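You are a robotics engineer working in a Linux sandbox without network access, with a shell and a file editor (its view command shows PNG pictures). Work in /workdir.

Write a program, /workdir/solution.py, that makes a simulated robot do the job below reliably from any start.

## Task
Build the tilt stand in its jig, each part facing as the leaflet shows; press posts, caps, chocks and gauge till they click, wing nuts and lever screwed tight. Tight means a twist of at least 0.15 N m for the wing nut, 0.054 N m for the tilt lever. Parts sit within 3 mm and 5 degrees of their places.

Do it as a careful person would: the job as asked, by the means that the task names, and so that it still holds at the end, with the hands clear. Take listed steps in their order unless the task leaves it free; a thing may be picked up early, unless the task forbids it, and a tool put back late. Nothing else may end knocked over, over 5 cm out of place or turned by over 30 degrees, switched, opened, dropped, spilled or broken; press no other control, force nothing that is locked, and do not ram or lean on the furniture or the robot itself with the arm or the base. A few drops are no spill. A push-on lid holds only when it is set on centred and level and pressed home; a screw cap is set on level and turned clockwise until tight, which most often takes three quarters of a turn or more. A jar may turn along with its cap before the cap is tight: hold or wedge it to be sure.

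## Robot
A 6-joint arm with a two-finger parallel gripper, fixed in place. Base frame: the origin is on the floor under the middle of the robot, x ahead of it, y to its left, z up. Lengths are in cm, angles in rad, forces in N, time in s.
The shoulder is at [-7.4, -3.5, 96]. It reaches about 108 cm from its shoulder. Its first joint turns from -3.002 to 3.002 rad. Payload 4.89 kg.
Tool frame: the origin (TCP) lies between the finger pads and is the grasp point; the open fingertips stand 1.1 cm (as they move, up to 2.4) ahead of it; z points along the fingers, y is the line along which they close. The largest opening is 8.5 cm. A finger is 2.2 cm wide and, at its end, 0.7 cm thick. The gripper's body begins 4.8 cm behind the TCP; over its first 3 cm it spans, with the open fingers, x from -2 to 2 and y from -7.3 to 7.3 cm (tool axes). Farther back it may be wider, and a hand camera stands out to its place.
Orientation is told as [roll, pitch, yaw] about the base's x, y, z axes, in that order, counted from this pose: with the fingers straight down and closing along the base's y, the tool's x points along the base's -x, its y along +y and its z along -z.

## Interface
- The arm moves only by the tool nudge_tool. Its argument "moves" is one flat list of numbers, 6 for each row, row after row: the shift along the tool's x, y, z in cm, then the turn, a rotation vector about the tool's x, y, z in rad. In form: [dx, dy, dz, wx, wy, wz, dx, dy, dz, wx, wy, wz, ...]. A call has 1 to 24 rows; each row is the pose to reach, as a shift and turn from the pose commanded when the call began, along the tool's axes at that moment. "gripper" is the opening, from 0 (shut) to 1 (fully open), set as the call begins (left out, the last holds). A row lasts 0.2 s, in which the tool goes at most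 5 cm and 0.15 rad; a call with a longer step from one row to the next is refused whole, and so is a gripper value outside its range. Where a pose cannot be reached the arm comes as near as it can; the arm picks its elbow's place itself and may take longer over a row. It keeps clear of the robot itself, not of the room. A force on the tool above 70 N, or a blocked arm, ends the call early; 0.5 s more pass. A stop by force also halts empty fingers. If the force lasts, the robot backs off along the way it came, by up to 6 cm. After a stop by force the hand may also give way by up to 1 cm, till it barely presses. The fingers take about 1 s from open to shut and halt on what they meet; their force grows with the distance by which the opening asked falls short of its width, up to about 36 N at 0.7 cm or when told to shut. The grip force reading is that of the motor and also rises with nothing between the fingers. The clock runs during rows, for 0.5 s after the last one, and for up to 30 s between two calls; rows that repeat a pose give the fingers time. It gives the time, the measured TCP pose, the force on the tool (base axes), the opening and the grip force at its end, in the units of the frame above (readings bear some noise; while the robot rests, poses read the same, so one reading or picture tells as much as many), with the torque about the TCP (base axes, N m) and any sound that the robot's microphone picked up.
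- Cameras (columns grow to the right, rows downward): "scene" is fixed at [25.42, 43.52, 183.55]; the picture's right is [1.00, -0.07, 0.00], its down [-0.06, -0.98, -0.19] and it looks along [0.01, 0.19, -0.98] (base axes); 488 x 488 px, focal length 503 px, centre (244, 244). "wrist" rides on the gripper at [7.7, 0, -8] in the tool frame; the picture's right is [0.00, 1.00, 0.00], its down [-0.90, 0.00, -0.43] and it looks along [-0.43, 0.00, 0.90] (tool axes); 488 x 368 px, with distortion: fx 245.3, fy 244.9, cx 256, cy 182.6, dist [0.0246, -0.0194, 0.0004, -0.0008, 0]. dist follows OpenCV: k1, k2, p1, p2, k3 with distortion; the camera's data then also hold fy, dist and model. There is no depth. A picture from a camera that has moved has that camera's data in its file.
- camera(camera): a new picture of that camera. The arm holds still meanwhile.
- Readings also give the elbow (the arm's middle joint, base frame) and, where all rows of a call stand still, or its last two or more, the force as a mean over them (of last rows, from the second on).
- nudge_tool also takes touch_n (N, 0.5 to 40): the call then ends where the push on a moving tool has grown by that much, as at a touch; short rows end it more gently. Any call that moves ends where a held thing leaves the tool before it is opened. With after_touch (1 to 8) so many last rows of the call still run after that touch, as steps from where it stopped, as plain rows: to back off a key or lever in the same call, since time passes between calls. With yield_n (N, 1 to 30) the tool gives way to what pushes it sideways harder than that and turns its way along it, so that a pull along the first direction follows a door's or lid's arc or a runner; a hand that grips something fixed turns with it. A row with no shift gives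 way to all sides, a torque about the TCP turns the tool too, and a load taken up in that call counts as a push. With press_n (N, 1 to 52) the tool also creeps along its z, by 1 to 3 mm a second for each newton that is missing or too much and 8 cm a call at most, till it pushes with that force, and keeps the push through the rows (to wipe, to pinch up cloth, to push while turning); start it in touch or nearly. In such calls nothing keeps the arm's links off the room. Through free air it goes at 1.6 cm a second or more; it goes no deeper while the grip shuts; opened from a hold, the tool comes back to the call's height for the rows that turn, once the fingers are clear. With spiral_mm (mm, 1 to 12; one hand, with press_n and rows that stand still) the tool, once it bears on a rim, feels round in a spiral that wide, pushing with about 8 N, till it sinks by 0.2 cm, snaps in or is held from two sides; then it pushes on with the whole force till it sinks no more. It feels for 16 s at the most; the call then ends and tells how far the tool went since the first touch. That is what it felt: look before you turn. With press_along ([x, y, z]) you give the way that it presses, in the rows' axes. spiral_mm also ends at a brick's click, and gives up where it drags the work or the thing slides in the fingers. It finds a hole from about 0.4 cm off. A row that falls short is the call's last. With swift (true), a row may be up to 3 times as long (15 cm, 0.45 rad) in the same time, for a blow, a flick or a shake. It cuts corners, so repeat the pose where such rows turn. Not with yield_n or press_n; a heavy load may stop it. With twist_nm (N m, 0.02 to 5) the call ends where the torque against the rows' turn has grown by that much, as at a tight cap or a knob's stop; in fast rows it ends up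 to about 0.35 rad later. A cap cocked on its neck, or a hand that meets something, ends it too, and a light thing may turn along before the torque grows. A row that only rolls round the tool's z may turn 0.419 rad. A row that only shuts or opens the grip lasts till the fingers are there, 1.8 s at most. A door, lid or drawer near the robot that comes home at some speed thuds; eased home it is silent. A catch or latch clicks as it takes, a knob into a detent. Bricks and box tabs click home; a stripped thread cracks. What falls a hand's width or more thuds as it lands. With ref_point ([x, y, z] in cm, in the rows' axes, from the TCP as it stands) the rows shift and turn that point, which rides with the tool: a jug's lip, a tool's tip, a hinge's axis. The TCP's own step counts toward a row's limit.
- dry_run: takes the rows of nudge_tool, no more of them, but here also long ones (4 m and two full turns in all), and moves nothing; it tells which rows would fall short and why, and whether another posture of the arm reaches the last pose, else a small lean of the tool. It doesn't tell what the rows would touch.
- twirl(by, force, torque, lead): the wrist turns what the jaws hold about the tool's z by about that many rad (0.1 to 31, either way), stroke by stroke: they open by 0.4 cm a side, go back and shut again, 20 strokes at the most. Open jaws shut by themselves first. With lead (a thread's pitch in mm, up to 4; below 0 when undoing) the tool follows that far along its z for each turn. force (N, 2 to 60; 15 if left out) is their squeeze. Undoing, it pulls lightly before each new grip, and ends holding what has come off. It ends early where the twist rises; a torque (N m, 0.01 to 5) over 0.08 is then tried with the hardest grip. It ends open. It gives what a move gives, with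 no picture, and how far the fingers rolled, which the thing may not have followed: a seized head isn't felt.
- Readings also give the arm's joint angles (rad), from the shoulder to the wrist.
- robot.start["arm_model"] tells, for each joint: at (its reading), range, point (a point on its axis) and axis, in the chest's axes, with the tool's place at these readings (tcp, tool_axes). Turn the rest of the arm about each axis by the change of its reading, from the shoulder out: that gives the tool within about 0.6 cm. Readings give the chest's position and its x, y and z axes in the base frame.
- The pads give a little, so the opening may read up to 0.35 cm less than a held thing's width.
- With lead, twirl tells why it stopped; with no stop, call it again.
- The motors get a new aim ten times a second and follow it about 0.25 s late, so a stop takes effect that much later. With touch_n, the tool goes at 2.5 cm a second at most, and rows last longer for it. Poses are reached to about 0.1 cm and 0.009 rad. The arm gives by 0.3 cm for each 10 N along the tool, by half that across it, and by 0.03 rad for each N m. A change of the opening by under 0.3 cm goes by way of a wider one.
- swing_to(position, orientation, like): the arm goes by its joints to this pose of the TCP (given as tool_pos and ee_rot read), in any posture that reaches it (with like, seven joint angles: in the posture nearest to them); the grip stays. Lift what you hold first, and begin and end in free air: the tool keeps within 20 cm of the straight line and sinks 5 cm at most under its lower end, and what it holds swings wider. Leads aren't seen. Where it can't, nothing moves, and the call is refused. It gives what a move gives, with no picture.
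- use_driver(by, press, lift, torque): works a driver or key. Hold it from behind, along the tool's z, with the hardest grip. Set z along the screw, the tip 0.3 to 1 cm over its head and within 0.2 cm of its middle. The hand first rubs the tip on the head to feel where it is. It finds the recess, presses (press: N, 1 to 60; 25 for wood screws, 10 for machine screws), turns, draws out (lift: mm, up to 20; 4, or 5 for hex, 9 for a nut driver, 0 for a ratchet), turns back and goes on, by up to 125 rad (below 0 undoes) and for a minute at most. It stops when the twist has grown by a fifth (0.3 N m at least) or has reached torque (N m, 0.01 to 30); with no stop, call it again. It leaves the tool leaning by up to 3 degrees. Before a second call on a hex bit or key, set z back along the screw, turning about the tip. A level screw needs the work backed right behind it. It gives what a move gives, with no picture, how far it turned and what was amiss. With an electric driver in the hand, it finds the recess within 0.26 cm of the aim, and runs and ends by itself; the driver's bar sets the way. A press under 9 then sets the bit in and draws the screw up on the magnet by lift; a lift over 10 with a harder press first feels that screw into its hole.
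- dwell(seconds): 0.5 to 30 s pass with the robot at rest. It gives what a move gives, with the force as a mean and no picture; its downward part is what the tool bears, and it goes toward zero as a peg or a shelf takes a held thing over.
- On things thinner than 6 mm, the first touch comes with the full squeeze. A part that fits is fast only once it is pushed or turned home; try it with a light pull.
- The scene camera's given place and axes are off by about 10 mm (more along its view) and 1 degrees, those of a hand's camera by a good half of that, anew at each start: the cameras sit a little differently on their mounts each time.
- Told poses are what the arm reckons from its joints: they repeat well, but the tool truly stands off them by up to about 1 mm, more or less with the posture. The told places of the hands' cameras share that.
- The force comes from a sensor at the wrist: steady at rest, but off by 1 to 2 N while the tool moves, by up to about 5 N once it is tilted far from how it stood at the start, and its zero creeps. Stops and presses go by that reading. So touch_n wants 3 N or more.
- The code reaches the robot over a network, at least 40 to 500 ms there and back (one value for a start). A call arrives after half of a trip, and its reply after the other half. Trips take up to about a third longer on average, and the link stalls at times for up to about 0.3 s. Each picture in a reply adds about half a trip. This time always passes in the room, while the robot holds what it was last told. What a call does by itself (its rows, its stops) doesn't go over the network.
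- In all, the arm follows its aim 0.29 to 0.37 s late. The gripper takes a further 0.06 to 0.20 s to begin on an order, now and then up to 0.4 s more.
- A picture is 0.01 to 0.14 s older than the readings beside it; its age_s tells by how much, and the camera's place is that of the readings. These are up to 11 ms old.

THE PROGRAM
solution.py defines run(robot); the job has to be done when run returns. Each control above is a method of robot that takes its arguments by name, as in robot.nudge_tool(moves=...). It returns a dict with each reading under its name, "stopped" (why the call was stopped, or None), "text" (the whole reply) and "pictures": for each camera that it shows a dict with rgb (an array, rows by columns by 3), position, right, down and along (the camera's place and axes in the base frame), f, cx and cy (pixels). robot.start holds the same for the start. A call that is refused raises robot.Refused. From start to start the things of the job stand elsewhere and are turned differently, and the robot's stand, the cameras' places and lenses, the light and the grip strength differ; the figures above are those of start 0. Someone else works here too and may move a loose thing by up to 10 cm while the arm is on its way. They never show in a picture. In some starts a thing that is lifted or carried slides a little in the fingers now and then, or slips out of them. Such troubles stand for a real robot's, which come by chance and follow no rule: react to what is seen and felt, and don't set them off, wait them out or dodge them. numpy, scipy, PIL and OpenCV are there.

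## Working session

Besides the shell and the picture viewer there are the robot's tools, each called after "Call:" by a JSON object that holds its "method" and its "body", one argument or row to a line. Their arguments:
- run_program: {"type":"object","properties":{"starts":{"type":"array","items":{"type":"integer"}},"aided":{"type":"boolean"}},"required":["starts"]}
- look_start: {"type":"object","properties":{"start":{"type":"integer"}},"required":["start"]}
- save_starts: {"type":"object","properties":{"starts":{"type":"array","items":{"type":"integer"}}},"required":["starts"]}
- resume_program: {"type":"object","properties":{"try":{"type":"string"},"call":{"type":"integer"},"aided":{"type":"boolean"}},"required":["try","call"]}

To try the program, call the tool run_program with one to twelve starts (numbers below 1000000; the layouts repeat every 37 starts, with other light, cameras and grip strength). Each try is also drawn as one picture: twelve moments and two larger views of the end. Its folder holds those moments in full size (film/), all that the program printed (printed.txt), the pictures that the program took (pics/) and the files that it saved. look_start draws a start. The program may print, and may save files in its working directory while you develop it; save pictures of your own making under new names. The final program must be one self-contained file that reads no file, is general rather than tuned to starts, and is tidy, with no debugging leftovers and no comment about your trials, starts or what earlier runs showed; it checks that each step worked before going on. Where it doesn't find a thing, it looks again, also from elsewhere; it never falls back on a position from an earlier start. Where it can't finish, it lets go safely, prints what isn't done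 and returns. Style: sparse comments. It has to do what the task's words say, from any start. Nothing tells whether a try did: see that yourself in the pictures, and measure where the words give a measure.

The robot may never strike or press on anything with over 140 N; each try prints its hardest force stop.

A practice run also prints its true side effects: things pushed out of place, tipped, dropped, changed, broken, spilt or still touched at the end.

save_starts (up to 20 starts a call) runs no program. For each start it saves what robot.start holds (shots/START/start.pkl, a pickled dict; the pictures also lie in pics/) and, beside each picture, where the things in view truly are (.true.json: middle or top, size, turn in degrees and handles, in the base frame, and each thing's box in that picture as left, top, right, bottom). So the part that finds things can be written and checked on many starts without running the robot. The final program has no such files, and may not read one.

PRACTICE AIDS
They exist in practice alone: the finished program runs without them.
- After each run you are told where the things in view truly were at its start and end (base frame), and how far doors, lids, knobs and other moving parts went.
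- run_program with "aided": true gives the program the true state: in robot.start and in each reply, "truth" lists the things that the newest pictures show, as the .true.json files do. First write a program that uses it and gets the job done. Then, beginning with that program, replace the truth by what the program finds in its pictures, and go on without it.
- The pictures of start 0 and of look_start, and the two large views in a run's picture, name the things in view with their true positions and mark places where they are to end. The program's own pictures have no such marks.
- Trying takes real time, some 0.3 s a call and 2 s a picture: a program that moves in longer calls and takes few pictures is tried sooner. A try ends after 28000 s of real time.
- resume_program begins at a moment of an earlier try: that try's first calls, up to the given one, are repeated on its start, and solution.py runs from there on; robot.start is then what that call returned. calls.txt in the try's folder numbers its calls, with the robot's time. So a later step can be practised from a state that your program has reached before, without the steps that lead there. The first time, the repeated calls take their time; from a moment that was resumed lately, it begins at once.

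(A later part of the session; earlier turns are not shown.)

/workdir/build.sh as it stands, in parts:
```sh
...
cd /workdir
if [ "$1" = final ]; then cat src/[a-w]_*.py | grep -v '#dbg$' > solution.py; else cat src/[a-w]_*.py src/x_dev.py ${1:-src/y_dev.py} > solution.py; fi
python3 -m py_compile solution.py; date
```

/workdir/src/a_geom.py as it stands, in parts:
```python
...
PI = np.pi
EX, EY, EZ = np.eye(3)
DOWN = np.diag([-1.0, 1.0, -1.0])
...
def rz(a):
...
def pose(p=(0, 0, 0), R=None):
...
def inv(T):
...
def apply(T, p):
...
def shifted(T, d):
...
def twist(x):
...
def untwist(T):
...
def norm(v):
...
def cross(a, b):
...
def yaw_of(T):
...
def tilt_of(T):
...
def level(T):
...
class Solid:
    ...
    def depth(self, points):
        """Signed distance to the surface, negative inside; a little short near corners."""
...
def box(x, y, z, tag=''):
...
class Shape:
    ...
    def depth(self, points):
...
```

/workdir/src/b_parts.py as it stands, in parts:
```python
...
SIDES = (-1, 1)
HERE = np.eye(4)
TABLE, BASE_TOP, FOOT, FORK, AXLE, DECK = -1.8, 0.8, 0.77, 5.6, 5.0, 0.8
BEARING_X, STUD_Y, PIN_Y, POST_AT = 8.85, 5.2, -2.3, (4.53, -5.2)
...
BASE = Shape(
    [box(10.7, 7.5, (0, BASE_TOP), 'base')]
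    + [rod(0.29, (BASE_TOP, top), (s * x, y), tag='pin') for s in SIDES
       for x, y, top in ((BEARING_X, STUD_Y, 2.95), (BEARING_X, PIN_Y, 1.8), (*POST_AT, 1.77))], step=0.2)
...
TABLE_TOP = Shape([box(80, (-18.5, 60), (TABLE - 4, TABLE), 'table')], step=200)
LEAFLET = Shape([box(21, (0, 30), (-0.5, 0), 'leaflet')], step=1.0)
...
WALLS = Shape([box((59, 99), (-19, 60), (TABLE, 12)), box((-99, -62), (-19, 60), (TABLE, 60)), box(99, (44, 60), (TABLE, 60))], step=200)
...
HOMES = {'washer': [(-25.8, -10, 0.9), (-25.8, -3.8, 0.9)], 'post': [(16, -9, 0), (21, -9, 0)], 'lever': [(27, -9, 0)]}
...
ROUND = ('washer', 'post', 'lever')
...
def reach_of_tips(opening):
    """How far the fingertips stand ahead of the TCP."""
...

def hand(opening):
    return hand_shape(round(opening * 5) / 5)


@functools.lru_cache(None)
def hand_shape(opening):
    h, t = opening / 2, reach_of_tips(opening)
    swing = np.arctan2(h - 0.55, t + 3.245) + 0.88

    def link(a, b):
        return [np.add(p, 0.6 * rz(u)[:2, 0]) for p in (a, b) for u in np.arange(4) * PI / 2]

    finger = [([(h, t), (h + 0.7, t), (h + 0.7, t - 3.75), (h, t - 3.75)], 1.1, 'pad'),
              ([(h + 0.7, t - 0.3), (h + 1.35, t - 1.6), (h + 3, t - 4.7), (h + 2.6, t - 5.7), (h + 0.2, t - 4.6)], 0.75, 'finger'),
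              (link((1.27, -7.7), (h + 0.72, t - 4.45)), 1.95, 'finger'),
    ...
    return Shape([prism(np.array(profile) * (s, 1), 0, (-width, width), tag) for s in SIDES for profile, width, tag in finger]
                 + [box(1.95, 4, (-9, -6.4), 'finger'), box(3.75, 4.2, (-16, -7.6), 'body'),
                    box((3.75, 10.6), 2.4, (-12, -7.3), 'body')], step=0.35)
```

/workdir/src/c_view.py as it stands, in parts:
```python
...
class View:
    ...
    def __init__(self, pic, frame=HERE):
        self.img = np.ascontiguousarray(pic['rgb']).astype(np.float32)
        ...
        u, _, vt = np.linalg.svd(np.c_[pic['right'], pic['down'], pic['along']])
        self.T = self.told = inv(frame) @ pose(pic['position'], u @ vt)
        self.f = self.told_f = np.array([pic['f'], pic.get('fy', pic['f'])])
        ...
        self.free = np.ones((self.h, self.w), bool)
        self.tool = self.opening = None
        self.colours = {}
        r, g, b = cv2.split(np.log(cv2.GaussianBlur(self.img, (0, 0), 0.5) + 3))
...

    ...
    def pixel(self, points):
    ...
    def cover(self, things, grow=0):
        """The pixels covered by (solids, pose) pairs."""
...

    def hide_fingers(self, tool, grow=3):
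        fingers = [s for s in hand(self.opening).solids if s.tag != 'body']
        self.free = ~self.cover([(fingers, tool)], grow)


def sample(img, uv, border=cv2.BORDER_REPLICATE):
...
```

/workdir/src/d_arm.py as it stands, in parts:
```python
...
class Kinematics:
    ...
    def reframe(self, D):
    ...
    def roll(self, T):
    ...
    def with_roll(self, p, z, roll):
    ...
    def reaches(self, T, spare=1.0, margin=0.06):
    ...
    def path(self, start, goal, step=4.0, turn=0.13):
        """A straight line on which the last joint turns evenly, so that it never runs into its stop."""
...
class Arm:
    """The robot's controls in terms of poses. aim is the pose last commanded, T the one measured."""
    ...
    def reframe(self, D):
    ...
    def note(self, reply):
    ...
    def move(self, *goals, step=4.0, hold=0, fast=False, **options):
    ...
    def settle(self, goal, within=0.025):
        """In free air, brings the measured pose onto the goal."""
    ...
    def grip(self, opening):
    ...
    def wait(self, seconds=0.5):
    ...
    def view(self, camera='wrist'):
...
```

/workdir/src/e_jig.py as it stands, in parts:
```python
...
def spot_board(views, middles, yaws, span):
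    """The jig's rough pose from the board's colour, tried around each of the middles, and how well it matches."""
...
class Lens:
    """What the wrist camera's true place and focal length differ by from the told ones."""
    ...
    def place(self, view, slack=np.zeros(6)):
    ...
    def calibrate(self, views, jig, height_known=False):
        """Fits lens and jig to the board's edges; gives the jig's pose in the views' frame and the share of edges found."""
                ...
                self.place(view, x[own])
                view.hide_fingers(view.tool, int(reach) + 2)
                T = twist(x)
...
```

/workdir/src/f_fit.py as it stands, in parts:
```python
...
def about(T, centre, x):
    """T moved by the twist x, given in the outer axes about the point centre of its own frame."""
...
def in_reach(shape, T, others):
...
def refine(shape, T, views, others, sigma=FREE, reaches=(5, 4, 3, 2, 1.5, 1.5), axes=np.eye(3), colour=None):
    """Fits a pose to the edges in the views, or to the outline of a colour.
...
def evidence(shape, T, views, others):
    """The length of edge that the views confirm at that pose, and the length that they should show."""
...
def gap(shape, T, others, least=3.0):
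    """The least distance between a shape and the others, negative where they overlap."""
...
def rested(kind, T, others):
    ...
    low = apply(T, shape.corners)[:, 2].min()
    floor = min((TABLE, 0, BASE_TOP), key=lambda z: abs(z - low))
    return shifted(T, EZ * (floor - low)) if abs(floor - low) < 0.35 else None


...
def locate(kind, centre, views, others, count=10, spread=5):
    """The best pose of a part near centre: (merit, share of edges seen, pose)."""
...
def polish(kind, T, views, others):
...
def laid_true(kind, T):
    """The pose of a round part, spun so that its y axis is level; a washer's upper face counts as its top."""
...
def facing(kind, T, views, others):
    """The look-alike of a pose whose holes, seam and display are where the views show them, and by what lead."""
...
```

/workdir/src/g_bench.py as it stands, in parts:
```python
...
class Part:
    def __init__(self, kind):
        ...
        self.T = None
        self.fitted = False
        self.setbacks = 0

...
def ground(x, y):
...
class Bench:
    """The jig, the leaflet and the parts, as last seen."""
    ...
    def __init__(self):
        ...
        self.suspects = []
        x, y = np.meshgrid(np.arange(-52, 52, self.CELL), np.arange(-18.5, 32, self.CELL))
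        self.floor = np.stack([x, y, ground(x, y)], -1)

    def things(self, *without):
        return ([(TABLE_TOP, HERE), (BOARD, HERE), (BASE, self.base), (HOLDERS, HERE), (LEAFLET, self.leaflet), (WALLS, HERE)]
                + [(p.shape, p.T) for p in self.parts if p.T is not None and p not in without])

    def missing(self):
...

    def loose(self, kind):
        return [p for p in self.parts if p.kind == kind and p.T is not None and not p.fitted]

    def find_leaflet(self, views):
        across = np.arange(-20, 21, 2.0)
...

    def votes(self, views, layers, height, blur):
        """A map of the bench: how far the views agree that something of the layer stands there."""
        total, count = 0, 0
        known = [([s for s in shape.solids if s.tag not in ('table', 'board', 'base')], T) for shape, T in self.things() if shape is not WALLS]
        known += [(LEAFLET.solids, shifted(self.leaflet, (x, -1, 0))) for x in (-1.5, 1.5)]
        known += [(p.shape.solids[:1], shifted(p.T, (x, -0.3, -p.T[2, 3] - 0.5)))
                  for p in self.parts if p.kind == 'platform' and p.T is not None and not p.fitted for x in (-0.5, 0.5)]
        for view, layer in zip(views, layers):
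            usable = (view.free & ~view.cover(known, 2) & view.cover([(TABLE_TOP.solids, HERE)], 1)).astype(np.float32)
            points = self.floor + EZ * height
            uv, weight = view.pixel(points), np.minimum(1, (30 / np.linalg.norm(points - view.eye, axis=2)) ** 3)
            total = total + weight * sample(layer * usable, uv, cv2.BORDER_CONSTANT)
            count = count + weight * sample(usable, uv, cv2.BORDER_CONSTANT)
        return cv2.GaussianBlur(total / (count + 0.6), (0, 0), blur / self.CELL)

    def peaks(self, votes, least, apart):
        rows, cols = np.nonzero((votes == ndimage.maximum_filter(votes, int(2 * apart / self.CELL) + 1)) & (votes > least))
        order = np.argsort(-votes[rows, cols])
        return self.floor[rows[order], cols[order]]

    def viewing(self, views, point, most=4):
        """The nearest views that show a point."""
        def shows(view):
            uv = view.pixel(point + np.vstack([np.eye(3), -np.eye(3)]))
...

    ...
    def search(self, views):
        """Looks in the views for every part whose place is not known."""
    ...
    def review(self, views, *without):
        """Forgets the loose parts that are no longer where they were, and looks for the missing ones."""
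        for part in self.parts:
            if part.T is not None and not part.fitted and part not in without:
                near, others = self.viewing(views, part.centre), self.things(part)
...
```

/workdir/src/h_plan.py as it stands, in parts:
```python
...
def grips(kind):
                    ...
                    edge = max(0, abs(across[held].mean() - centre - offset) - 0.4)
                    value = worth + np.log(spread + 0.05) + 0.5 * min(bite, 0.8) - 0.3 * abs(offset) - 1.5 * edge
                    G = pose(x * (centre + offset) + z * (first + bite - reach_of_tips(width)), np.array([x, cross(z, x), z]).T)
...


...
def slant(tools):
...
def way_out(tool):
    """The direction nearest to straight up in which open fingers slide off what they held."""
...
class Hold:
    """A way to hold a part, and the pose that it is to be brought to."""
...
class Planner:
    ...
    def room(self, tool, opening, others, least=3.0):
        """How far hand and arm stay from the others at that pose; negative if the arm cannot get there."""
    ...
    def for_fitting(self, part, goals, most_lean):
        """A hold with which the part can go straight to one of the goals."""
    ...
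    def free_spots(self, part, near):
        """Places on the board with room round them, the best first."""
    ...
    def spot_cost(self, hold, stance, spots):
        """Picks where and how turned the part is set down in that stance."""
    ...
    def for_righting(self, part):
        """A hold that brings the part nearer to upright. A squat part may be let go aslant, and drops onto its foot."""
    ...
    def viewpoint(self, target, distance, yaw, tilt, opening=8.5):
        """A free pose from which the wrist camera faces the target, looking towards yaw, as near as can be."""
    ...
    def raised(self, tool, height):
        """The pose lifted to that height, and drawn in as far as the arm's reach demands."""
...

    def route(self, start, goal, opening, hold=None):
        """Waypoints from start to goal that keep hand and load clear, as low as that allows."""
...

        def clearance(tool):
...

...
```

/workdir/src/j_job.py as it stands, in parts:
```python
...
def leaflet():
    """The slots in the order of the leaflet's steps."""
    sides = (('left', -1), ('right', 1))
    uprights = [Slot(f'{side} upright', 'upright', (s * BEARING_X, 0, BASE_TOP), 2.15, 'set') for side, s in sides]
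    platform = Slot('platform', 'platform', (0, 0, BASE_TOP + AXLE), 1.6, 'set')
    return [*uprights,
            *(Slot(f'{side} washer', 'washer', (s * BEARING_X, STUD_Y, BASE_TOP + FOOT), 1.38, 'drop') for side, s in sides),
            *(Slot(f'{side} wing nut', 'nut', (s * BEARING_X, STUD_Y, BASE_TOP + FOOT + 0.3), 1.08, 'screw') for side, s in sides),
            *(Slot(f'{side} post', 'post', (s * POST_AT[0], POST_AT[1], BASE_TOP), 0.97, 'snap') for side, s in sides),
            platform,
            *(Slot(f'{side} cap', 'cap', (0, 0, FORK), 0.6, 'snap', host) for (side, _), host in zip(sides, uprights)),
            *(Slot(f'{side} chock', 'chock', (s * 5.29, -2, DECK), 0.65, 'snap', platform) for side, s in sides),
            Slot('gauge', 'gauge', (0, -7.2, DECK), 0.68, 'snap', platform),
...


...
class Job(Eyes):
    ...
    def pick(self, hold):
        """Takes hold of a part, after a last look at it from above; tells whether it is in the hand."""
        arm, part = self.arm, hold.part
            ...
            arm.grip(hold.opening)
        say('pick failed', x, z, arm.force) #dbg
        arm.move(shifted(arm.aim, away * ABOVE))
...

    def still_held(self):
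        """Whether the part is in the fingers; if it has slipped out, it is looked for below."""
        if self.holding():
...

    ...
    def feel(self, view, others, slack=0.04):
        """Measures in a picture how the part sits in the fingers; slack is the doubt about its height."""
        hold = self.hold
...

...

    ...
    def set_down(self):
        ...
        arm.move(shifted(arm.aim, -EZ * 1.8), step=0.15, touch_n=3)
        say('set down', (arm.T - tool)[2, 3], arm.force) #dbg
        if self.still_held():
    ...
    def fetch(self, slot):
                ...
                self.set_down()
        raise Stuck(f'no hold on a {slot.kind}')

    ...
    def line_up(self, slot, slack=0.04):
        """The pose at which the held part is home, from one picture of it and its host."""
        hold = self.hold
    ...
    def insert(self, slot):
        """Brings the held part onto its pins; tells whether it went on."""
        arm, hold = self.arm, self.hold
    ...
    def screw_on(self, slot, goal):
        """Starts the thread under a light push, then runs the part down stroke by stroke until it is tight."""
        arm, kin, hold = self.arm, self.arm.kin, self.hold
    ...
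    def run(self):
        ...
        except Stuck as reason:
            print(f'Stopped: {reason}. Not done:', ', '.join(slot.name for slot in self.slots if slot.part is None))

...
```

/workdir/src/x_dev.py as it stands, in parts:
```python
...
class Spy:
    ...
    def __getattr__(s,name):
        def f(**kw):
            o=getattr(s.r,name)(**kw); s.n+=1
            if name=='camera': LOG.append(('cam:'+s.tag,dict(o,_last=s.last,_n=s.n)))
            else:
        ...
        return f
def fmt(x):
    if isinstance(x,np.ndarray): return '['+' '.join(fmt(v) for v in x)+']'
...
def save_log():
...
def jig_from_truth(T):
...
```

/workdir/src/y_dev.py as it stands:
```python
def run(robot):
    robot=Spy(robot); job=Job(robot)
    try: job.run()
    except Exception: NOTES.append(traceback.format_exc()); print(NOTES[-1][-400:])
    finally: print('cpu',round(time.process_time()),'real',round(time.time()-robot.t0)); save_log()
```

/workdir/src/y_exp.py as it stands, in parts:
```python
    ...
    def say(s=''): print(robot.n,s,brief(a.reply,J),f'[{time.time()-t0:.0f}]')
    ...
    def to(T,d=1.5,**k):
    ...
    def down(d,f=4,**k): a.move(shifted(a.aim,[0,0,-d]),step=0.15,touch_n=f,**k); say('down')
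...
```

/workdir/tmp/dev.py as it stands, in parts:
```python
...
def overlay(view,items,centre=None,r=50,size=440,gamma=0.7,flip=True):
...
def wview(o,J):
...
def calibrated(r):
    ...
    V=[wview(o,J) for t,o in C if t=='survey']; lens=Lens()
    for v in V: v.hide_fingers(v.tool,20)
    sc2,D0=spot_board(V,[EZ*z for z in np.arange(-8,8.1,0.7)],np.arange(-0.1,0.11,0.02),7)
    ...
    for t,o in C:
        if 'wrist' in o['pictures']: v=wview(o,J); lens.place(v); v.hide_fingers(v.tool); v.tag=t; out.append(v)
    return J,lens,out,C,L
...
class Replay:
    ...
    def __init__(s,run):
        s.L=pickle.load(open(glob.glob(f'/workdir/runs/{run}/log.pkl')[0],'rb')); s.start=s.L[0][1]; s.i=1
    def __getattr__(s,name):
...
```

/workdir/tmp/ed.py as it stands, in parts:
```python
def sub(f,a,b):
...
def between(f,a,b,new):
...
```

```bash
cd /workdir && cat tmp/ed.py && cat > tmp/e1.py <<'E'
exec(open('/workdir/tmp/ed.py').read())
sub('b_parts.py','''def hand(opening):
    return hand_shape(round(opening * 5) / 5)


@functools.lru_cache(None)
def hand_shape(opening):''','''def hand(opening):
    return hand_shape(round(opening * 5) / 5, True)


def fingers(opening):
    return hand_shape(round(opening * 10) / 10, False)


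@functools.lru_cache(None)
def hand_shape(opening, whole):''')
sub('b_parts.py','''                 + [box(1.95, 4, (-9, -6.4), 'finger'), box(3.75, 4.2, (-16, -7.6), 'body'),
                    box((3.75, 10.6), 2.4, (-12, -7.3), 'body')], step=0.35)''','''                 + [box(1.95, 4, (-9, -6.4))] + [box(3.75, 4.2, (-16, -7.6)), box((3.75, 10.6), 2.4, (-12, -7.3))] * whole, step=0.35)''')
sub('c_view.py','''    def hide_fingers(self, tool, grow=3):
        fingers = [s for s in hand(self.opening).solids if s.tag != 'body']
        self.free = ~self.cover([(fingers, tool)], grow)
''','''    def hide_hand(self, grow=3):
        self.free = ~self.cover([(fingers(self.opening).solids, self.tool)] + self.load, grow)
''')
sub('c_view.py','''        self.tool = self.opening = None
''','''        self.tool, self.opening, self.load = None, None, []
''')
sub('e_jig.py','view.hide_fingers(view.tool, int(reach) + 2)','view.hide_hand(int(reach) + 2)')
sub('g_bench.py','''        self.fitted = False
''','''        self.held = self.fitted = False
''')
sub('g_bench.py','if p.T is not None and p not in without])','if p.T is not None and not p.held and p not in without])')
sub('g_bench.py','''    def loose(self, kind):
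        return [p for p in self.parts if p.kind == kind and p.T is not None and not p.fitted]''','''    def loose(self, kind=None):
        return [p for p in self.parts if kind in (p.kind, None) and p.T is not None and not p.held and not p.fitted]''')
sub('g_bench.py','''                  for p in self.parts if p.kind == 'platform' and p.T is not None and not p.fitted for x in (-0.5, 0.5)]''','''                  for p in self.loose('platform') for x in (-0.5, 0.5)]''')
sub('g_bench.py','''        for part in self.parts:
            if part.T is not None and not part.fitted and part not in without:''','''        for part in self.loose():
            if part not in without:''')
sub('h_plan.py','0.5 * min(bite, 0.8) - 0.3 * abs(offset)','0.5 * min(bite, 0.8) - 2 * max(0, 0.7 - bite) - 0.3 * abs(offset)')
between('h_plan.py','    def route(self','@@END','''    def clearance(self, tool, openings, hold=None):
        """How far the hand, at any of the openings, and its load stay from everything else."""
        others, least = self.bench.things(), 1.5
        for opening in openings:
            least = gap(hand(opening), tool, others, least)
        return gap(hold.part.shape, tool @ inv(hold.G), others, least) if hold else least

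    def route(self, start, goal, openings, hold=None):
        """Waypoints from start to goal that keep hand and load clear, as low as that allows."""
        need = np.clip(min(self.clearance(U, openings, hold) for U in (start, goal)) - 0.05, 0.6, 1.4)
        for height in [-np.inf] + list(min(start[2, 3], goal[2, 3]) + np.arange(2, 24, 2.5)):
            ends = self.raised(start, height), self.raised(goal, height)
            if all(self.clearance(U, openings, hold) >= (need if height < 0 else 1.4) for U in self.kin.path(*ends, 1.2, 0.15)):
                break
        return [U for U, end in zip(ends, (start, goal)) if norm((U - end)[:3, 3]) > 0.3] + [goal]
''')
E
grep -n "def between" -A8 tmp/ed.py
```

```text
def sub(f,a,b):
    s=open('/workdir/src/'+f).read(); assert a in s,(f,a); open('/workdir/src/'+f,'w').write(s.replace(a,b))
def between(f,a,b,new):
    s=open('/workdir/src/'+f).read(); i=s.index(a); j=s.index(b,i) if b else len(s); open('/workdir/src/'+f,'w').write(s[:i]+new+s[j:])
3:def between(f,a,b,new):
4-    s=open('/workdir/src/'+f).read(); i=s.index(a); j=s.index(b,i) if b else len(s); open('/workdir/src/'+f,'w').write(s[:i]+new+s[j:])
```

```bash
cd /workdir && sed -i "s/'@@END'/None/" tmp/e1.py && python3 tmp/e1.py && cat > src/i_eyes.py <<'E'


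# ---------------------------------------------------------------- looking

class Stuck(Exception):
    """A step that cannot be done."""


# where the camera looks on the bench: x, y, distance, the way it faces and its tilt
STATIONS = ([(x, 3, 28, 1.4, -0.15) for x in (32, 10, -12, -36)] + [(x, y, 28, 0, 0) for x, y in ((-34, 4), (-14, -4), (10, 8), (34, 0))]
            + [(x, 3, 28, -1.7, -0.15) for x in (36, 14, -8, -30)])


class Eyes:
    """Moves the hand about and keeps the bench up to date from its camera."""

    def __init__(self, robot):
        self.arm = Arm(robot)
        self.lens, self.bench = Lens(), Bench()
        self.plan = Planner(self.arm.kin, self.bench)
        self.hold = None

    def go(self, goal, opening=None):
        """Travels through free air; tells whether it got there."""
        arm, plan = self.arm, self.plan
        for _ in range(3):
            arm.aim = start = arm.T
            end = arm.opening if opening is None else opening
            openings = np.linspace(arm.opening, end, int(abs(end - arm.opening) / 2 + 1.9))
            while len(openings) > 1 and start[2, 3] < 25 and plan.clearance(start, openings) < 0.6:
                start = plan.raised(start, start[2, 3] + 1.5)
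            if start is not arm.aim:
                arm.move(start, hold=1)
            if arm.move(*plan.route(start, goal, openings, self.hold), fast=not self.hold, hold=1, jaw=opening):
                return True
            if self.hold and not self.holding():
                return False
            arm.move(plan.raised(arm.T, arm.T[2, 3] + 3))
        return False

    def holding(self):
        return self.arm.opening > max(self.hold.width - 0.45, 0.2)

    def snap(self):
        view = self.arm.view()
        if self.hold:
            view.load = [(self.hold.part.shape.solids, view.tool @ inv(self.hold.G))]
        self.lens.place(view)
        view.hide_hand()
        return view

    def look(self, target, aims):
        """Pictures of the target from those of the (distance, yaw, tilt) that the arm can get to."""
        tools = [self.plan.viewpoint(np.asarray(target, float), *aim) for aim in aims]
        tools = sorted((T for T in tools if T is not None), key=self.arm.kin.roll, reverse=bool(self.arm.kin.roll(self.arm.T) > 0))
        return [self.snap() for tool in tools if self.go(tool, None if self.hold else 8.5)]

    def tour(self, stations):
        return [view for x, y, *aim in stations for view in self.look((x, y, 0), [aim])]

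    def find_jig(self):
        """Finds the board in the scene, then measures it and the wrist camera against each other."""
        for part in self.bench.loose():
            part.T = None
        for _ in range(3):
            scene = self.arm.view('scene')
            _, rough = spot_board([scene], [scene.eye + scene.T[:3, 2] * d for d in range(80, 141, 4)], np.arange(90) * PI / 45, 36)
            self.arm.reframe(rough)
            self.lens = Lens()
            views = self.tour([(0, 1, 42, 0, -0.25)] + STATIONS)
            for view in views:
                view.hide_hand(20)
            _, rough = spot_board(views, [EZ * z for z in np.arange(-8, 8.1, 0.7)], np.arange(-0.1, 0.11, 0.02), 7)
            jig, share = self.lens.calibrate(views, rough)
            if share > 0.35:
                self.adopt(jig, views)
                self.bench.find_leaflet(views)
                self.bench.search(views)
                self.adopt(pose(EZ * self.sound_base()), views)
                self.adopt(self.lens.calibrate(views, HERE, height_known=True)[0], views)
                return
        raise Stuck('the jig is not found')

    def adopt(self, jig, views):
        jig = level(jig)
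        self.arm.reframe(jig)
        self.lens.offset = self.lens.offset @ jig[:3, :3]
        for view, slack in zip(views, self.lens.slacks):
            view.told, view.tool = inv(jig) @ view.told, inv(jig) @ view.tool
            self.lens.place(view, slack)
            view.hide_hand()

    def sound_base(self):
        """By how much the base stands higher than the pictures make out, felt with the fingertips."""
        arm = self.arm
        for x, y in ((0, 0), (-3, 2), (3, 2)):
            tool = arm.kin.with_roll(np.array([x, y, BASE_TOP + reach_of_tips(0)]), -EZ, 0)
            if not self.hold and self.plan.room(shifted(tool, EZ), 0, self.bench.things()) > 0.9 and self.go(shifted(tool, EZ * 0.8), 0):
                touched = not arm.move(shifted(tool, -EZ * 0.5), step=0.1, touch_n=3)
                rise = arm.T[2, 3] - tool[2, 3]
                say('sound', touched, rise, arm.force) #dbg
                arm.move(shifted(tool, EZ * 2))
                if touched and abs(rise) < 0.4:
                    return rise
        return 0.0

    def circle(self, centre, radius=2.0, along=None):
        """Close pictures of a place from three sides: evenly spread, or along a direction and square to it."""
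        outward = centre - self.arm.kin.origin
        x, y, _ = outward if along is None else along * np.sign(along @ outward)
        spread, tilt = (2.1, 0.05) if along is None else (PI / 2, 0.22)
        return self.look(centre, [(16.5 + radius, np.arctan2(y, x) - PI / 2 + turn, tilt) for turn in (-spread, 0, spread)])

    def inspect(self, part):
        """Measures a loose part from close by; tells whether it is there."""
        longest = [axis for axis in part.T[:3, np.argsort(part.shape.lo - part.shape.hi)].T if abs(axis[2]) < 0.8][0]
        views = self.circle(part.centre, part.shape.radius, longest if part.kind in ('cap', 'gauge') else None)
        others = self.bench.things(part)
        best = polish(part.kind, refine(part.shape, part.T, views, others, reaches=(5, 3)), views, others)
        if best[1] < 0.72 and len(views) > 1:
            best = max(best, locate(part.kind, part.centre, views, others), key=lambda r: r[0])
        there = best[1] > 0.52 and best[0] > 15
        part.T, lead = facing(part.kind, best[2], views, others) if there else (None, 0)
        if there and part.kind in ROUND:
            part.T = laid_true(part.kind, part.T)
        say('inspect', part.kind, round(best[0]), round(best[1], 2), lead, *((part.centre, tilt_of(part.T)) if there else ())) #dbg
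        self.bench.review(views, part)
        return there

    def hunt(self, kind):
        """Looks for a part of that kind: at doubtful spots, all over the bench, and again from other places."""
        bench = self.bench
        for stations in ([], STATIONS, [(x + 8 * np.sign(x), y + 5 * side, 24, yaw, tilt) for side in SIDES for x, y, _, yaw, tilt in STATIONS]):
            if stations:
                bench.review(self.tour(stations))
            for _ in range(4):
                if not any(p.kind == kind for p in bench.missing()) or not bench.suspects:
                    break
                bench.suspects.sort(key=lambda s: s[0])
                bench.review(self.circle(bench.suspects.pop()[1] + EZ))
            if bench.loose(kind):
                return
        raise Stuck(f'no {kind} is found')
E
git rm -q --cached src/j_job.py 2>/dev/null; rm src/j_job.py
cat > src/j_hands.py <<'E'


# ---------------------------------------------------------------- handling

ABOVE = 3.5


class Hands(Eyes):
    """Picks parts up and sets them down."""

    def pick(self, hold):
        """Takes hold of a part, after a last look at it from above; tells whether it is in the hand."""
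        arm, part = self.arm, hold.part
        away = way_out(part.T @ hold.G)
        if not self.go(shifted(part.T @ hold.G, away * ABOVE), hold.opening):
            return False
        view, others = self.snap(), self.bench.things(part)
        T = refine(part.shape, part.T, [view], others, [0.08, 0.08, 0.025, 0.004, 0.004, 0.02], (3, 2, 1.5))
        found, due = evidence(part.shape, T, [view], others)
        say('last look', untwist(inv(part.T) @ T), round(found), round(due)) #dbg
        if due > 12 and found < 0.4 * due:
            return False
        part.T = T
        tool = T @ hold.G
        arm.settle(shifted(tool, away * (ABOVE - 0.5)), 0.08)
        if arm.move(tool, step=0.5, hold=1, touch_n=5):
            arm.settle(tool, 0.05)
        x, _, z, _, pitch, _ = untwist(inv(tool) @ arm.T)
        if np.hypot(x, z) < 0.2:
            self.close_on(hold)
            say('grip', part.kind, hold.width, arm.opening, x, z, arm.force) #dbg
            if max(0.2, hold.width - 0.4) < arm.opening < hold.width + 0.2:
                hold.G = hold.G @ twist([x, 0, z, 0, pitch, 0])
                self.hold, part.held = hold, True
                if self.lift(2.5) or not self.holding():
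                    return self.still_held()
                self.hold, part.held = None, False
            arm.grip(hold.opening)
        say('pick failed', x, z, arm.force) #dbg
        self.withdraw(part)
        return False

    def close_on(self, hold):
        if hold.width > 0.8:
            self.arm.grip(hold.width - 0.2)
        self.arm.grip(0)

    def lift(self, height):
        """Lifts the held part; stops if it is caught on something."""
        return self.arm.move(shifted(self.arm.T, EZ * height), step=0.5, touch_n=15)

    def withdraw(self, part):
        """Draws the open fingers off a part until they are above it."""
        arm = self.arm
        away = way_out(arm.T)
        overlap = apply(part.T, part.shape.corners)[:, 2].max() - apply(arm.T, hand(arm.opening).corners)[:, 2].min()
        goal = shifted(arm.T, away * max(2.0, (overlap + 2) / away[2]))
        arm.aim = arm.T
        arm.move(goal, step=1.2, hold=1)
        arm.settle(goal, 0.4)

    def let_go(self):
        arm, hold = self.arm, self.hold
        hold.part.T = arm.T @ inv(hold.G)
        self.hold, hold.part.held = None, False
        arm.grip(hold.release)
        self.withdraw(hold.part)

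    def still_held(self):
        """Whether the part is in the fingers; if it has slipped out, it is looked for below."""
        if self.holding():
            return True
        arm, hold = self.arm, self.hold
        arm.wait(1.0)
        say('LOST', hold.part.kind, arm.opening, arm.T[:3, 3], level=0) #dbg
        if arm.opening > 0.2:
            hold.width = arm.opening
            self.put_back()
            return False
        below = apply(arm.T @ inv(hold.G), hold.part.shape.centre)
        self.hold, hold.part.held, hold.part.T = None, False, None
        arm.move(self.plan.raised(arm.T, max(14, arm.T[2, 3] + 5)))
        self.bench.review(self.circle(self.bench.surface(below) + EZ, 7))
        return False

    def carry(self, tool):
        there = self.go(tool)
        if not self.still_held():
            return False
        if not there:
            raise Stuck('the way is blocked')
        return True

    def feel(self, view, slack=0.04):
        """Measures in a picture how the part sits in the fingers; slack is the doubt about its height."""
        hold = self.hold
        shape, tool = hold.part.shape, view.tool
        T = tool @ inv(hold.G)
        view.free[:] = True
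        others = in_reach(shape, T, self.bench.things()) + [(fingers(view.opening), tool)]
        axes = np.c_[cross(tool[:3, 1], way_out(tool)), tool[:3, 1], way_out(tool)]
        pads = apply(hold.G, EZ * (reach_of_tips(hold.width) - 0.5))

        def fit(start, sigma):
            U = refine(shape, start, [view], others, sigma, (4, 3, 2, 1.5), axes)
            found, due = evidence(shape, U, [view], others)
            return found - 0.3 * due, found / due, U

        sag = 0.03 if hold.part.kind == 'platform' else 0.006
        best = fit(T, [0.1, 0.05, max(slack, 6 * sag), sag, 0.03, 0.006])
        moved = norm(apply(best[2], shape.centre) - apply(T, shape.centre))
        if best[1] < 0.6 or moved > 0.15:
            for drop, swing in itertools.product((0, 0.2, 0.45, 0.7, 1.0), (0, -0.15, 0.15, -0.35, 0.35)):
                other = fit(about(T, pads, np.r_[-drop * axes[:, 2], swing * axes[:, 1]]), [0.06, 0.05, max(slack, 0.1), sag, 0.1, 0.006])
                if other[0] > best[0] + 0.03 * abs(best[0]):
                    best = other
        say('feel', round(best[0]), round(best[1], 2), untwist(inv(T) @ best[2])) #dbg
        if best[1] > 0.4:
            hold.G = inv(best[2]) @ tool
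        view.load = [(shape.solids, tool @ inv(hold.G))]
        view.hide_hand()
        return best[1] > 0.4

    def set_down(self):
        """Sets the held part down at its goal, by touch."""
        arm, hold = self.arm, self.hold
        if not self.carry(shifted(hold.goal @ hold.G, EZ * 1.8)):
            return
        self.feel(self.snap())
        tool = hold.goal @ hold.G
        if not arm.kin.reaches(tool, 0.3):
            tool = shifted(arm.T, -EZ * 1.8)
        arm.settle(shifted(tool, EZ * 1.0), 0.1)
        arm.move(shifted(arm.aim, -EZ * 2.0), step=0.15, touch_n=3)
        say('set down', (arm.T - tool)[2, 3], arm.force) #dbg
        if self.still_held():
            self.let_go()

    def put_back(self):
        """Sets the held part down where it came from, or on a free spot if that was a peg."""
        hold, part = self.hold, self.hold.part
        hold.goal, hold.release = part.T, max(hold.opening, hold.width + 0.7)
        if part.kind in HOMES:
            low = min(0, apply(hold.G, hand(hold.width).corners)[:, 2].min() - 0.1)
            self.plan.spot_cost(hold, pose(-EZ * low), self.plan.free_spots(part, part.centre))
        self.set_down()
E
cat > src/k_job.py <<'E'


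# ---------------------------------------------------------------- the job

class Slot:
    """Where a part belongs on its host. Coming down, it first meets the host entry above that place."""

    def __init__(self, name, kind, at, entry, joint, host=None):
        self.name, self.kind, self.at, self.entry, self.joint, self.host = name, kind, pose(at), entry, joint, host
        self.part = None

    @property
    def turns(self):
        count = 12 if self.kind in ROUND + ('nut',) else 2 if self.kind in ('cap', 'chock') else 1
        return [pose(R=rz(2 * PI * k / count)) for k in range(count)]


def leaflet():
    """The slots in the order of the leaflet's steps."""
    sides = (('left', -1), ('right', 1))
    uprights = [Slot(f'{side} upright', 'upright', (s * BEARING_X, 0, BASE_TOP), 2.15, 'set') for side, s in sides]
    platform = Slot('platform', 'platform', (0, 0, BASE_TOP + AXLE), 1.0, 'set')
    return [*uprights,
            *(Slot(f'{side} washer', 'washer', (s * BEARING_X, STUD_Y, BASE_TOP + FOOT), 1.38, 'drop') for side, s in sides),
            *(Slot(f'{side} wing nut', 'nut', (s * BEARING_X, STUD_Y, BASE_TOP + FOOT + 0.3), 1.08, 'screw') for side, s in sides),
            *(Slot(f'{side} post', 'post', (s * POST_AT[0], POST_AT[1], BASE_TOP), 0.97, 'snap') for side, s in sides),
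            platform,
            *(Slot(f'{side} cap', 'cap', (0, 0, FORK), 0.6, 'snap', host) for (side, _), host in zip(sides, uprights)),
            *(Slot(f'{side} chock', 'chock', (s * 5.29, -2, DECK), 0.65, 'snap', platform) for side, s in sides),
            Slot('gauge', 'gauge', (0, -7.2, DECK), 0.68, 'snap', platform),
            Slot('lever', 'lever', (10.7, 0, 0.67), 1.06, 'screw', platform)]


# how far the hand may lean from the vertical as it fits a part
MOST_LEAN = dict(upright=0.3, washer=0.14, nut=0, post=0.3, platform=0.8, cap=0.4, chock=0.4, gauge=0.4, lever=0)
TIGHT = {'nut': 0.22, 'lever': 0.09}
PITCH, ROLL = 0.1, 2.95
# a washer is let go this far above its seat, where the fingertips still clear the foot
DROP = 0.65


class Job(Hands):
    def __init__(self, robot):
        super().__init__(robot)
        self.slots = leaflet()

    def host(self, slot):
        return (slot.host.part.shape, slot.host.part.T) if slot.host else (BASE, self.bench.base)

    def seat(self, slot):
        return self.host(slot)[1] @ slot.at

    def fetch(self, slot):
        """Gets a part for the slot into the hand, setting it upright first if need be."""
        bench, plan = self.bench, self.plan
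        goals = [shifted(self.seat(slot), EZ * DROP * (slot.joint == 'drop')) @ turn for turn in slot.turns]
        for _ in range(12):
            if not bench.loose(slot.kind):
                self.hunt(slot.kind)
            part = min(bench.loose(slot.kind), key=lambda p: tilt_of(p.T) + p.setbacks + 0.01 * norm(p.centre - goals[0][:3, 3]))
            if not self.inspect(part):
                continue
            direct = plan.for_fitting(part, goals, MOST_LEAN[slot.kind])
            hold = direct or plan.for_righting(part)
            if hold: say('plan', bool(direct), hold.width, hold.opening, hold.release, 'value', hold.value, 'slant', slant(part.T @ hold.G), slant(hold.goal @ hold.G), 'G', hold.G[:3, 3], 'to', hold.goal[:3, 3], tilt_of(hold.goal)) #dbg
            if hold is None or not self.pick(hold):
                part.setbacks += 1
            elif direct:
                return part
            else:
                self.set_down()
        raise Stuck(f'no hold on a {slot.kind}')

    def line_up(self, slot):
        """The pose at which the held part is home, from one picture of it and its host."""
        view, (shape, T) = self.snap(), self.host(slot)
        self.feel(view)
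        others = [thing for thing in self.bench.things() if thing[0] is not shape or thing[1] is not T]
        seen = refine(shape, T, [view], others, [0.1, 0.1, 0.03, 0.001, 0.001, 0.005], (4, 3, 2, 1.5))
        found, due = evidence(shape, seen, [view], others)
        say('host', untwist(inv(T) @ seen), round(found), round(due)) #dbg
        if due > 60 and found < 0.35 * due:
            raise Stuck(f'the place of the {slot.name} is not where it was')
        return seen @ inv(T) @ self.hold.goal

    def height(self, goal):
        return (self.arm.T @ inv(self.hold.G) - goal)[2, 3]

    def press(self, force, rows=5, **options):
        arm = self.arm
        arm.rows([arm.aim] * rows, press_n=force, press_along=[float(v) for v in -arm.aim[2, :3]], **options)

    def insert(self, slot):
        """Brings the held part onto its pins; tells whether it went on."""
        arm, hold = self.arm, self.hold
        entry = slot.entry - DROP * (slot.joint == 'drop')
        if slot.joint == 'screw':
            hold.goal = hold.goal @ pose(R=rz(arm.kin.roll(hold.goal @ hold.G) + ROLL))
        if not self.carry(shifted(hold.goal @ hold.G, EZ * (entry + 1.0))):
            return False
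        for attempt in range(4):
            goal, clicks = self.line_up(slot), arm.clicks
            tool = goal @ hold.G
            if self.plan.room(shifted(tool, EZ * 0.2), hold.width, self.bench.things(), 0.1) < 0 or slot.joint == 'screw' and slant(tool) > 0.07:
                say('no room', slant(tool)) #dbg
                return False
            arm.settle(shifted(tool, EZ * (entry + 0.3)))
            arm.move(shifted(arm.aim, -EZ * (entry + 0.3 + 0.4 * (slot.joint != 'drop'))), step=0.12, touch_n=4)
            height = self.height(goal)
            say('down', attempt, height, entry, arm.force, (arm.T - tool)[:2, 3]) #dbg
            if not self.still_held():
                return False
            if attempt > 1 and height > entry - 0.25:
                self.press(10, spiral_mm=2)
                say('spiral', self.height(goal), arm.force, (arm.T - tool)[:2, 3]) #dbg
            if slot.joint == 'snap':
                home = self.snap_in(slot, goal, clicks)
            elif slot.joint == 'screw':
                home = self.height(goal) < entry - 0.2 and self.screw_on(slot, goal)
            else:
                home = self.height(goal) < 0.35
            if home or not self.lift(entry + 0.6 - self.height(goal)) and self.holding():
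                return True
            if not self.still_held():
                return False
            if height > entry + 0.1:
                # it stood on the pins, so it hangs that much lower in the fingers
                hold.G = shifted(hold.G, EZ * (height - entry))
        return False

    def snap_in(self, slot, goal, clicks):
        for force in (12, 20, 28):
            if self.arm.clicks > clicks or force > 20 and self.height(goal) > slot.entry - 0.15:
                break
            self.press(force)
            say('press', force, self.height(goal), self.arm.force, self.arm.clicks - clicks) #dbg
        return self.arm.clicks > clicks

    def screw_on(self, slot, goal):
        """Starts the thread under a light push, then runs the part down stroke by stroke until it is tight."""
        arm, kin, hold = self.arm, self.arm.kin, self.hold
        lift, opening = (1.2, 2.4) if slot.kind == 'nut' else (0, hold.width + 0.8)
        idle = []

        def turned(start, angle, step, feed=PITCH):
            return [start @ pose(EZ * feed * a / (2 * PI), rz(a)) for a in np.linspace(0, angle, int(np.ceil(abs(angle) / step)) + 1)[1:]]

        def regrip(back):
            up = arm.aim @ pose(-EZ * lift)
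            rolls = turned(up, -back, 0.41, 0)
            arm.rows([arm.aim, up] + rolls + [rolls[-1] @ pose(EZ * lift)] * 2, jaw=opening)
            idle.append(arm.torque[2])
            arm.grip(0)

        def twist_now():
            readings = [arm.torque[2]]
            for _ in range(2):
                arm.wait()
                readings.append(arm.torque[2])
            say('twist', np.array(readings), np.array(idle)) #dbg
            return np.mean(readings) - np.mean(idle)

        arm.rows(turned(arm.aim, ROLL - kin.roll(arm.aim), 0.3, 0), press_n=4)
        say('started', self.height(goal), arm.force, arm.torque) #dbg
        for stroke in range(12):
            regrip(2 * ROLL)
            arm.rows(turned(arm.aim, ROLL - kin.roll(arm.aim), 0.3), twist_nm=0.5 * TIGHT[slot.kind])
            say('stroke', stroke, arm.stopped, kin.roll(arm.T), self.height(goal), arm.opening, arm.force, arm.torque) #dbg
            if arm.stopped:
                break
        for _ in range(15):
            if kin.roll(arm.aim) > ROLL - 0.1:
                regrip(PI)
            arm.rows(turned(arm.aim, 0.07, 0.03) + turned(arm.aim, 0.07, 1))
            say('tighten', kin.roll(arm.T), arm.force, arm.torque) #dbg
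            if arm.torque[2] - np.mean(idle) > TIGHT[slot.kind] and twist_now() > TIGHT[slot.kind]:
                self.experiment(slot, turned, regrip) #dbg
                return True
        return False

    def experiment(self, *a): pass #dbg
    def sits(self, slot, part):
        """Looks whether the part sits in its place, if need be from several sides."""
        seat = self.seat(slot)
        T = pose(seat[:3, 3], rz(yaw_of(part.T)))
        others, views = self.bench.things(part), [self.snap()]
        for again in (False, True):
            views += self.circle(apply(T, part.shape.centre), part.shape.radius) if again else []
            seen = refine(part.shape, T, views, others, [0.08, 0.08, 0.1, 0.005, 0.005, 0.02])
            found, due = evidence(part.shape, seen, views, others)
            say('SITS', slot.name, untwist(inv(T) @ seen), round(found), round(due), level=0) #dbg
            if found > 0.55 * due and due > 20 and norm(seen[:3, 3] - seat[:3, 3]) < 0.28:
                part.T = seen
                return True
        return False

    def fit(self, slot):
        for _ in range(6):
            part = self.fetch(slot)
            if self.insert(slot):
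                self.let_go()
                if self.sits(slot, part):
                    slot.part, part.fitted = part, True
                    return
            elif self.hold:
                self.put_back()
            part.setbacks += 1
        raise Stuck(f'the {slot.name} does not go on')

    def clear_off(self):
        try:
            if self.hold:
                self.put_back()
        except Stuck:
            self.arm.move(shifted(self.arm.T, -EZ * self.arm.T[2, 3]), step=0.3, touch_n=3)
            self.let_go()
        self.arm.move(self.plan.raised(self.arm.T, 28))

    def run(self):
        try:
            self.find_jig()
            for slot in self.slots:
                self.fit(slot)
        except (Stuck, self.arm.robot.Refused) as reason:
            print(f'Stopped: {reason}. Not done:', ', '.join(slot.name for slot in self.slots if slot.part is None))
        self.clear_off()


def run(robot):
    Job(robot).run()
E
cat > tmp/e2.py <<'E'
exec(open('/workdir/tmp/ed.py').read())
sub('g_bench.py','''        x, y = np.meshgrid(np.arange(-52, 52, self.CELL), np.arange(-18.5, 32, self.CELL))
        self.floor = np.stack([x, y, ground(x, y)], -1)
''','''        self.grid = np.stack(np.meshgrid(np.arange(-52, 52, self.CELL), np.arange(-18.5, 32, self.CELL), [0]), -1)[:, :, 0]
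''')
sub('g_bench.py','''    def find_leaflet(self''','''    def surface(self, points):
        """The points brought down onto the table, the board, the base or the platform's deck."""
        height = ground(points[..., 0], points[..., 1])
        platform = self.parts[0]
        if platform.T is not None and not platform.held:
            deck = apply(inv(platform.T), points) * (1, 1, 0) + EZ * DECK
            height = np.where(platform.shape.solids[0].depth(deck) < 0.01, apply(platform.T, deck)[..., 2], height)
        return points * (1, 1, 0) + np.multiply.outer(height, EZ)

    def find_leaflet(self''')
between('g_bench.py','        total, count = 0, 0\n','    def viewing','''        total, count = 0, 0
        known = [([s for s in shape.solids if s.tag not in ('table', 'board', 'base', 'plate')], T) for shape, T in self.things() if shape is not WALLS]
        known += [(LEAFLET.solids, shifted(self.leaflet, (x, -1, 0))) for x in (-1.5, 1.5)]
        shadows = [(p.shape.solids[:1], shifted(p.T, (x, -0.3, -p.T[2, 3] - 0.5))) for p in self.loose('platform') for x in (-0.5, 0.5)]
        decks = [(p.shape.solids[:1], p.T) for p in self.parts[:1] if p.T is not None and not p.held]
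        floor = self.surface(self.grid)
        points, on_deck = floor + EZ * height, floor[..., 2] > BASE_TOP
        for view, layer in zip(views, layers):
            free = view.free & ~view.cover(known, 2) & view.cover([(TABLE_TOP.solids, HERE)], 1)
            uv, weight = view.pixel(points), np.minimum(1, (30 / np.linalg.norm(points - view.eye, axis=2)) ** 3)
            for usable, where in ((free & ~view.cover(decks + shadows, 2), ~on_deck), (free & ~ndimage.binary_dilation(~view.cover(decks), iterations=3), on_deck)):
                total = total + where * weight * sample(layer * usable, uv, cv2.BORDER_CONSTANT)
                count = count + where * weight * sample(usable.astype(np.float32), uv, cv2.BORDER_CONSTANT)
        return cv2.GaussianBlur(total / (count + 0.6), (0, 0), blur / self.CELL)

    def peaks(self, votes, least, apart):
        rows, cols = np.nonzero((votes == ndimage.maximum_filter(votes, int(2 * apart / self.CELL) + 1)) & (votes > least))
        order = np.argsort(-votes[rows, cols])
        return self.surface(self.grid[rows[order], cols[order]])

''')
sub('g_bench.py','layer * usable, uv','(layer * usable).astype(np.float32), uv')
sub('f_fit.py','min((TABLE, 0, BASE_TOP), key','min((TABLE, 0, BASE_TOP, BASE_TOP + AXLE + DECK), key')
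E
python3 tmp/e2.py; sed -i 's/v.hide_fingers(v.tool,20)/v.hide_hand(20)/; s/v.hide_fingers(v.tool)/v.hide_hand()/g' tmp/dev.py; cat src/y_exp.py | head -20; ls shots | tr '\n' ' '
```

```text
def run(robot):
    robot=Spy(robot); a=Arm(robot); t0=time.time()
    J=pose([34,66.5,75.8]); Ji=inv(J)
    def P(x,y,tip,w,yaw): return J@pose([x,y,tip+reach_of_tips(w)],rz(yaw)@DOWN)
    def say(s=''): print(robot.n,s,brief(a.reply,J),f'[{time.time()-t0:.0f}]')
    def up(z=14): a.move(shifted(a.aim,[0,0,max(0,75.8+z-a.aim[2,3])]))
    def to(T,d=1.5,**k):
        z=max(T[2,3]+d,88)
        a.move(shifted(a.aim,[0,0,max(0,z-a.aim[2,3])]),shifted(T,[0,0,z-T[2,3]]),shifted(T,[0,0,d]),hold=1,**k)
    def truth(*names):
        o=robot.camera(camera='wrist')
        for t in o['truth']:
            if t['name'].split()[-1] in names: print('    ',t['name'],apply(Ji,t['centre']).round(2),t['yaw'],t['tilt'])
    def pick(T,w,pre=1.5):
        to(T,2.5,jaw=w+pre); a.move(T,step=1,hold=1); a.move(a.aim,jaw=0); say('grip'); up(); say('lifted')
    def down(d,f=4,**k): a.move(shifted(a.aim,[0,0,-d]),step=0.15,touch_n=f,**k); say('down')
    def press(f,n=6,**k): a.rows([a.aim]*n,press_n=f,**k); say(f'press{f}')
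    def release(w): a.move(a.aim,jaw=w); up()
    def pc(name,c,yaw): 
        R=rz(np.radians(yaw)); return np.array(c)-R@SHAPES[name].centre-J[:3,3]
0 1 10 11 12 13 14 15 16 17 18 19 2 20 21 22 23 24 25 26 27 28 29 3 30 31 32 33 34 35 36 37 38 39 4 5 6 7 8 9 
```

```bash
cd /workdir && cat > tmp/e2.py <<'E'
exec(open('/workdir/tmp/ed.py').read())
between('k_job.py','            if home or not self.lift(','        return False\n\n    def snap_in','''            if home:
                return True
            # if it stands on the pins higher than it should, it hangs that much lower in the fingers
            hold.G = shifted(hold.G, EZ * max(0, self.height(goal) - entry))
            if not self.lift(entry + 0.6 - self.height(goal)) and self.holding():
                return True
            if not self.still_held():
                return False
''')
sub('x_dev.py',"LOG.append(('cam:'+s.tag,dict(o,_last=s.last,_n=s.n)))","LOG.append(('cam:'+s.tag,dict(o,_last=s.last,_n=s.n,_state=state())))")
sub('x_dev.py','def fmt(x):','''JOB=[]
def state():
    j=JOB[0]; h=j.hold
    return dict(frame=j.arm.frame,lens=dict(j.lens.__dict__),leaflet=j.bench.leaflet,parts=[(p.T,p.held,p.fitted) for p in j.bench.parts],
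        slots=[j.bench.parts.index(s.part) if s.part else None for s in j.slots],
        hold=h and (j.bench.parts.index(h.part),h.G,h.width,h.opening,h.goal,h.release))
def restore(j,s):
    j.arm.reframe(inv(j.arm.frame)@s['frame']); j.lens.__dict__=dict(s['lens']); j.bench.leaflet=s['leaflet']
    for p,q in zip(j.bench.parts,s['parts']): p.T,p.held,p.fitted=q
    for p,q in zip(j.slots,s['slots']): p.part=None if q is None else j.bench.parts[q]
    j.hold=None
    if s['hold']:
        i,G,w,o,g,r=s['hold']; j.hold=Hold(j.bench.parts[i],G,w,o); j.hold.goal,j.hold.release=g,r
def fmt(x):''')
E
python3 tmp/e2.py
python3 - <<'E'
import pickle
d={s:[round(float(v),2) for v in pickle.load(open(f'/workdir/shots/{s}/start.pkl','rb'))['pictures']['scene']['position']] for s in range(40)}
open('/workdir/src/x_dev.py','a').write(f"STARTS={d}\ndef start_no(robot):\n    p=robot.start['pictures']['scene']['position']; return next((s for s,q in STARTS.items() if norm(np.subtract(p,q))<0.02),None)\n")
E
cat > src/y_exp.py <<'E'
def washer_test(job,order):
    arm=job.arm; job.find_jig(); part=job.fetch(job.slots[2]); job.put_back()
    for v in order:
        if not job.inspect(part):
            job.hunt('washer'); say('lost it',level=-1); return
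        x,y,z=part.T[:3,3]
        tool=arm.kin.with_roll(np.array([x,y,z+reach_of_tips(2.5)]),-EZ,0)
        job.go(shifted(tool,EZ*1.5),2.5); arm.settle(shifted(tool,EZ*0.6)); arm.move(shifted(tool,-EZ*0.5),step=0.1,touch_n=3)
        z0=arm.T[2,3]-tool[2,3]
        if v=='a': arm.grip(1.6)
        if v=='b': arm.grip(1.4)
        if v=='c': arm.rows([shifted(arm.aim,-EZ*0.2)]*2); arm.grip(1.5)
        if v=='d': arm.rows([arm.aim]*3,press_n=10); arm.rows([arm.aim]*6,press_n=10,jaw=0)
        if v=='e': arm.grip(1.6); arm.grip(0)
        if v=='f': arm.grip(0)
        if v=='g': arm.grip(1.7); arm.grip(1.35); arm.grip(1.0)
        r=(arm.opening,SPY[0].last['gripper_force'],arm.force[2],arm.T[2,3]-tool[2,3])
        arm.move(shifted(arm.aim,EZ*2),step=1,hold=2); o=arm.opening; job.snap()
        if v in 'ab' and o>1: arm.grip(0); o=(o,arm.opening)
        say('VARIANT',v,z0,*r,'lifted',o,level=-1)
        arm.move(shifted(tool,EZ*0.15),step=1,hold=1); arm.grip(2.6); arm.move(shifted(tool,EZ*4))
def strip(self,slot,turned,regrip):
    arm=self.arm; out=[]
    for _ in range(30):
        if arm.kin.roll(arm.aim)>ROLL-0.2: regrip(PI)
        arm.rows(turned(arm.aim,0.15,0.05)+turned(arm.aim,0.15,1)); out.append(arm.torque[2])
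        if 'heard' in SPY[0].last['text'] or out[-1]>1.5: break
    say('STRIP',slot.name,np.array(out),level=-1)
def run(robot):
    robot=Spy(robot); job=Job(robot); JOB.append(job); n=start_no(robot)
    try:
        if n==5: washer_test(job,'abcegdf')
        elif n==17: washer_test(job,'cgeabfd')
        else:
            job.slots=job.slots[:6] if n in (4,30) else job.slots[:2]+job.slots[6:]
            if n in (4,3,23): Job.experiment=strip
            job.run()
    except Exception: NOTES.append(traceback.format_exc()); print(NOTES[-1][-400:])
    finally: print('cpu',round(time.process_time()),'real',round(time.time()-robot.t0)); save_log()
E
sed -i 's/job=Job(robot)$/job=Job(robot); JOB.append(job)/' src/y_dev.py
cat >> tmp/dev.py <<'E'
_x=open('/workdir/src/x_dev.py').read(); exec(_x[_x.index('def restore'):_x.index('def say')])
def show(*a,level=1):
    if level<2: print('   ',*map(fmt,a))
def at_call(L,n):
    o=next(o for t,o in L if t.startswith('cam') and o['_n']==n)
    class R:
        start=L[0][1]
        def camera(s,**k): return o
    j=Job(R()); restore(j,o['_state']); j.arm.note(o['_last']); j.truth=o.get('truth',[]); return j
def log(run): return pickle.load(open(glob.glob(f'/workdir/runs/{run}/log.pkl')[0],'rb'))
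E
cat > tmp/t.py <<'E'
exec(open('/workdir/tmp/dev.py').read())
say=show
# smoke test of feel on the old run: call 47 (upright), 100 (washer)
L=log('013_start19'); J=jig_from_truth(L[0][1]['truth'])
class R: start=L[0][1]
j=Job(R()); j.arm.reframe(shifted(J,EZ*0.06))
V=[wview(o,j.arm.frame) for t,o in L if t.startswith('cam') and o['_n']<=26]
for v in V: v.hide_hand(20)
D,f=j.lens.calibrate(V,HERE); j.adopt(D,V); j.bench.find_leaflet(V); t0=time.time(); j.bench.search(V); print(f,[p.kind for p in j.bench.missing()],time.time()-t0)
j.adopt(pose(EZ*-0.083),V); j.adopt(j.lens.calibrate(V,HERE,True)[0],V)
ims=[]
for n,k,z in ((47,1,6.218),(73,2,5.868),(100,6,2.389)):
    o=next(o for t,o in L if t.startswith('cam') and o['_n']==n)
    j.arm.robot.camera=lambda **k:o; j.arm.note(o['_last']); p=j.bench.parts[k]; p.held=True
    j.hold=Hold(p,pose(EZ*z,np.round(j.arm.T[:3,:3]) if k<6 else DOWN),1.4,2.6)
    v=j.snap(); j.feel(v); T=v.tool@inv(j.hold.G); v.free[:]=True
    ims.append(overlay(v,[(p.shape,T,[(fingers(v.opening),v.tool)])],apply(T,p.shape.centre),80)); p.held=False
cv2.imwrite('tmp/a.png',np.hstack(ims))
E
python3 tmp/t.py
```

```text
0.675662006437122 ['chock', 'chock'] 20.21272611618042
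    feel 96 0.78 [0.031 -0.057 0.013 -0.003 -0.012 0.003]
    feel 94 0.78 [-0.007 0.074 0.038 0.003 0.002 -0]
    feel 28 0.73 [0.104 0.03 0.022 0 -0.02 -0]
```

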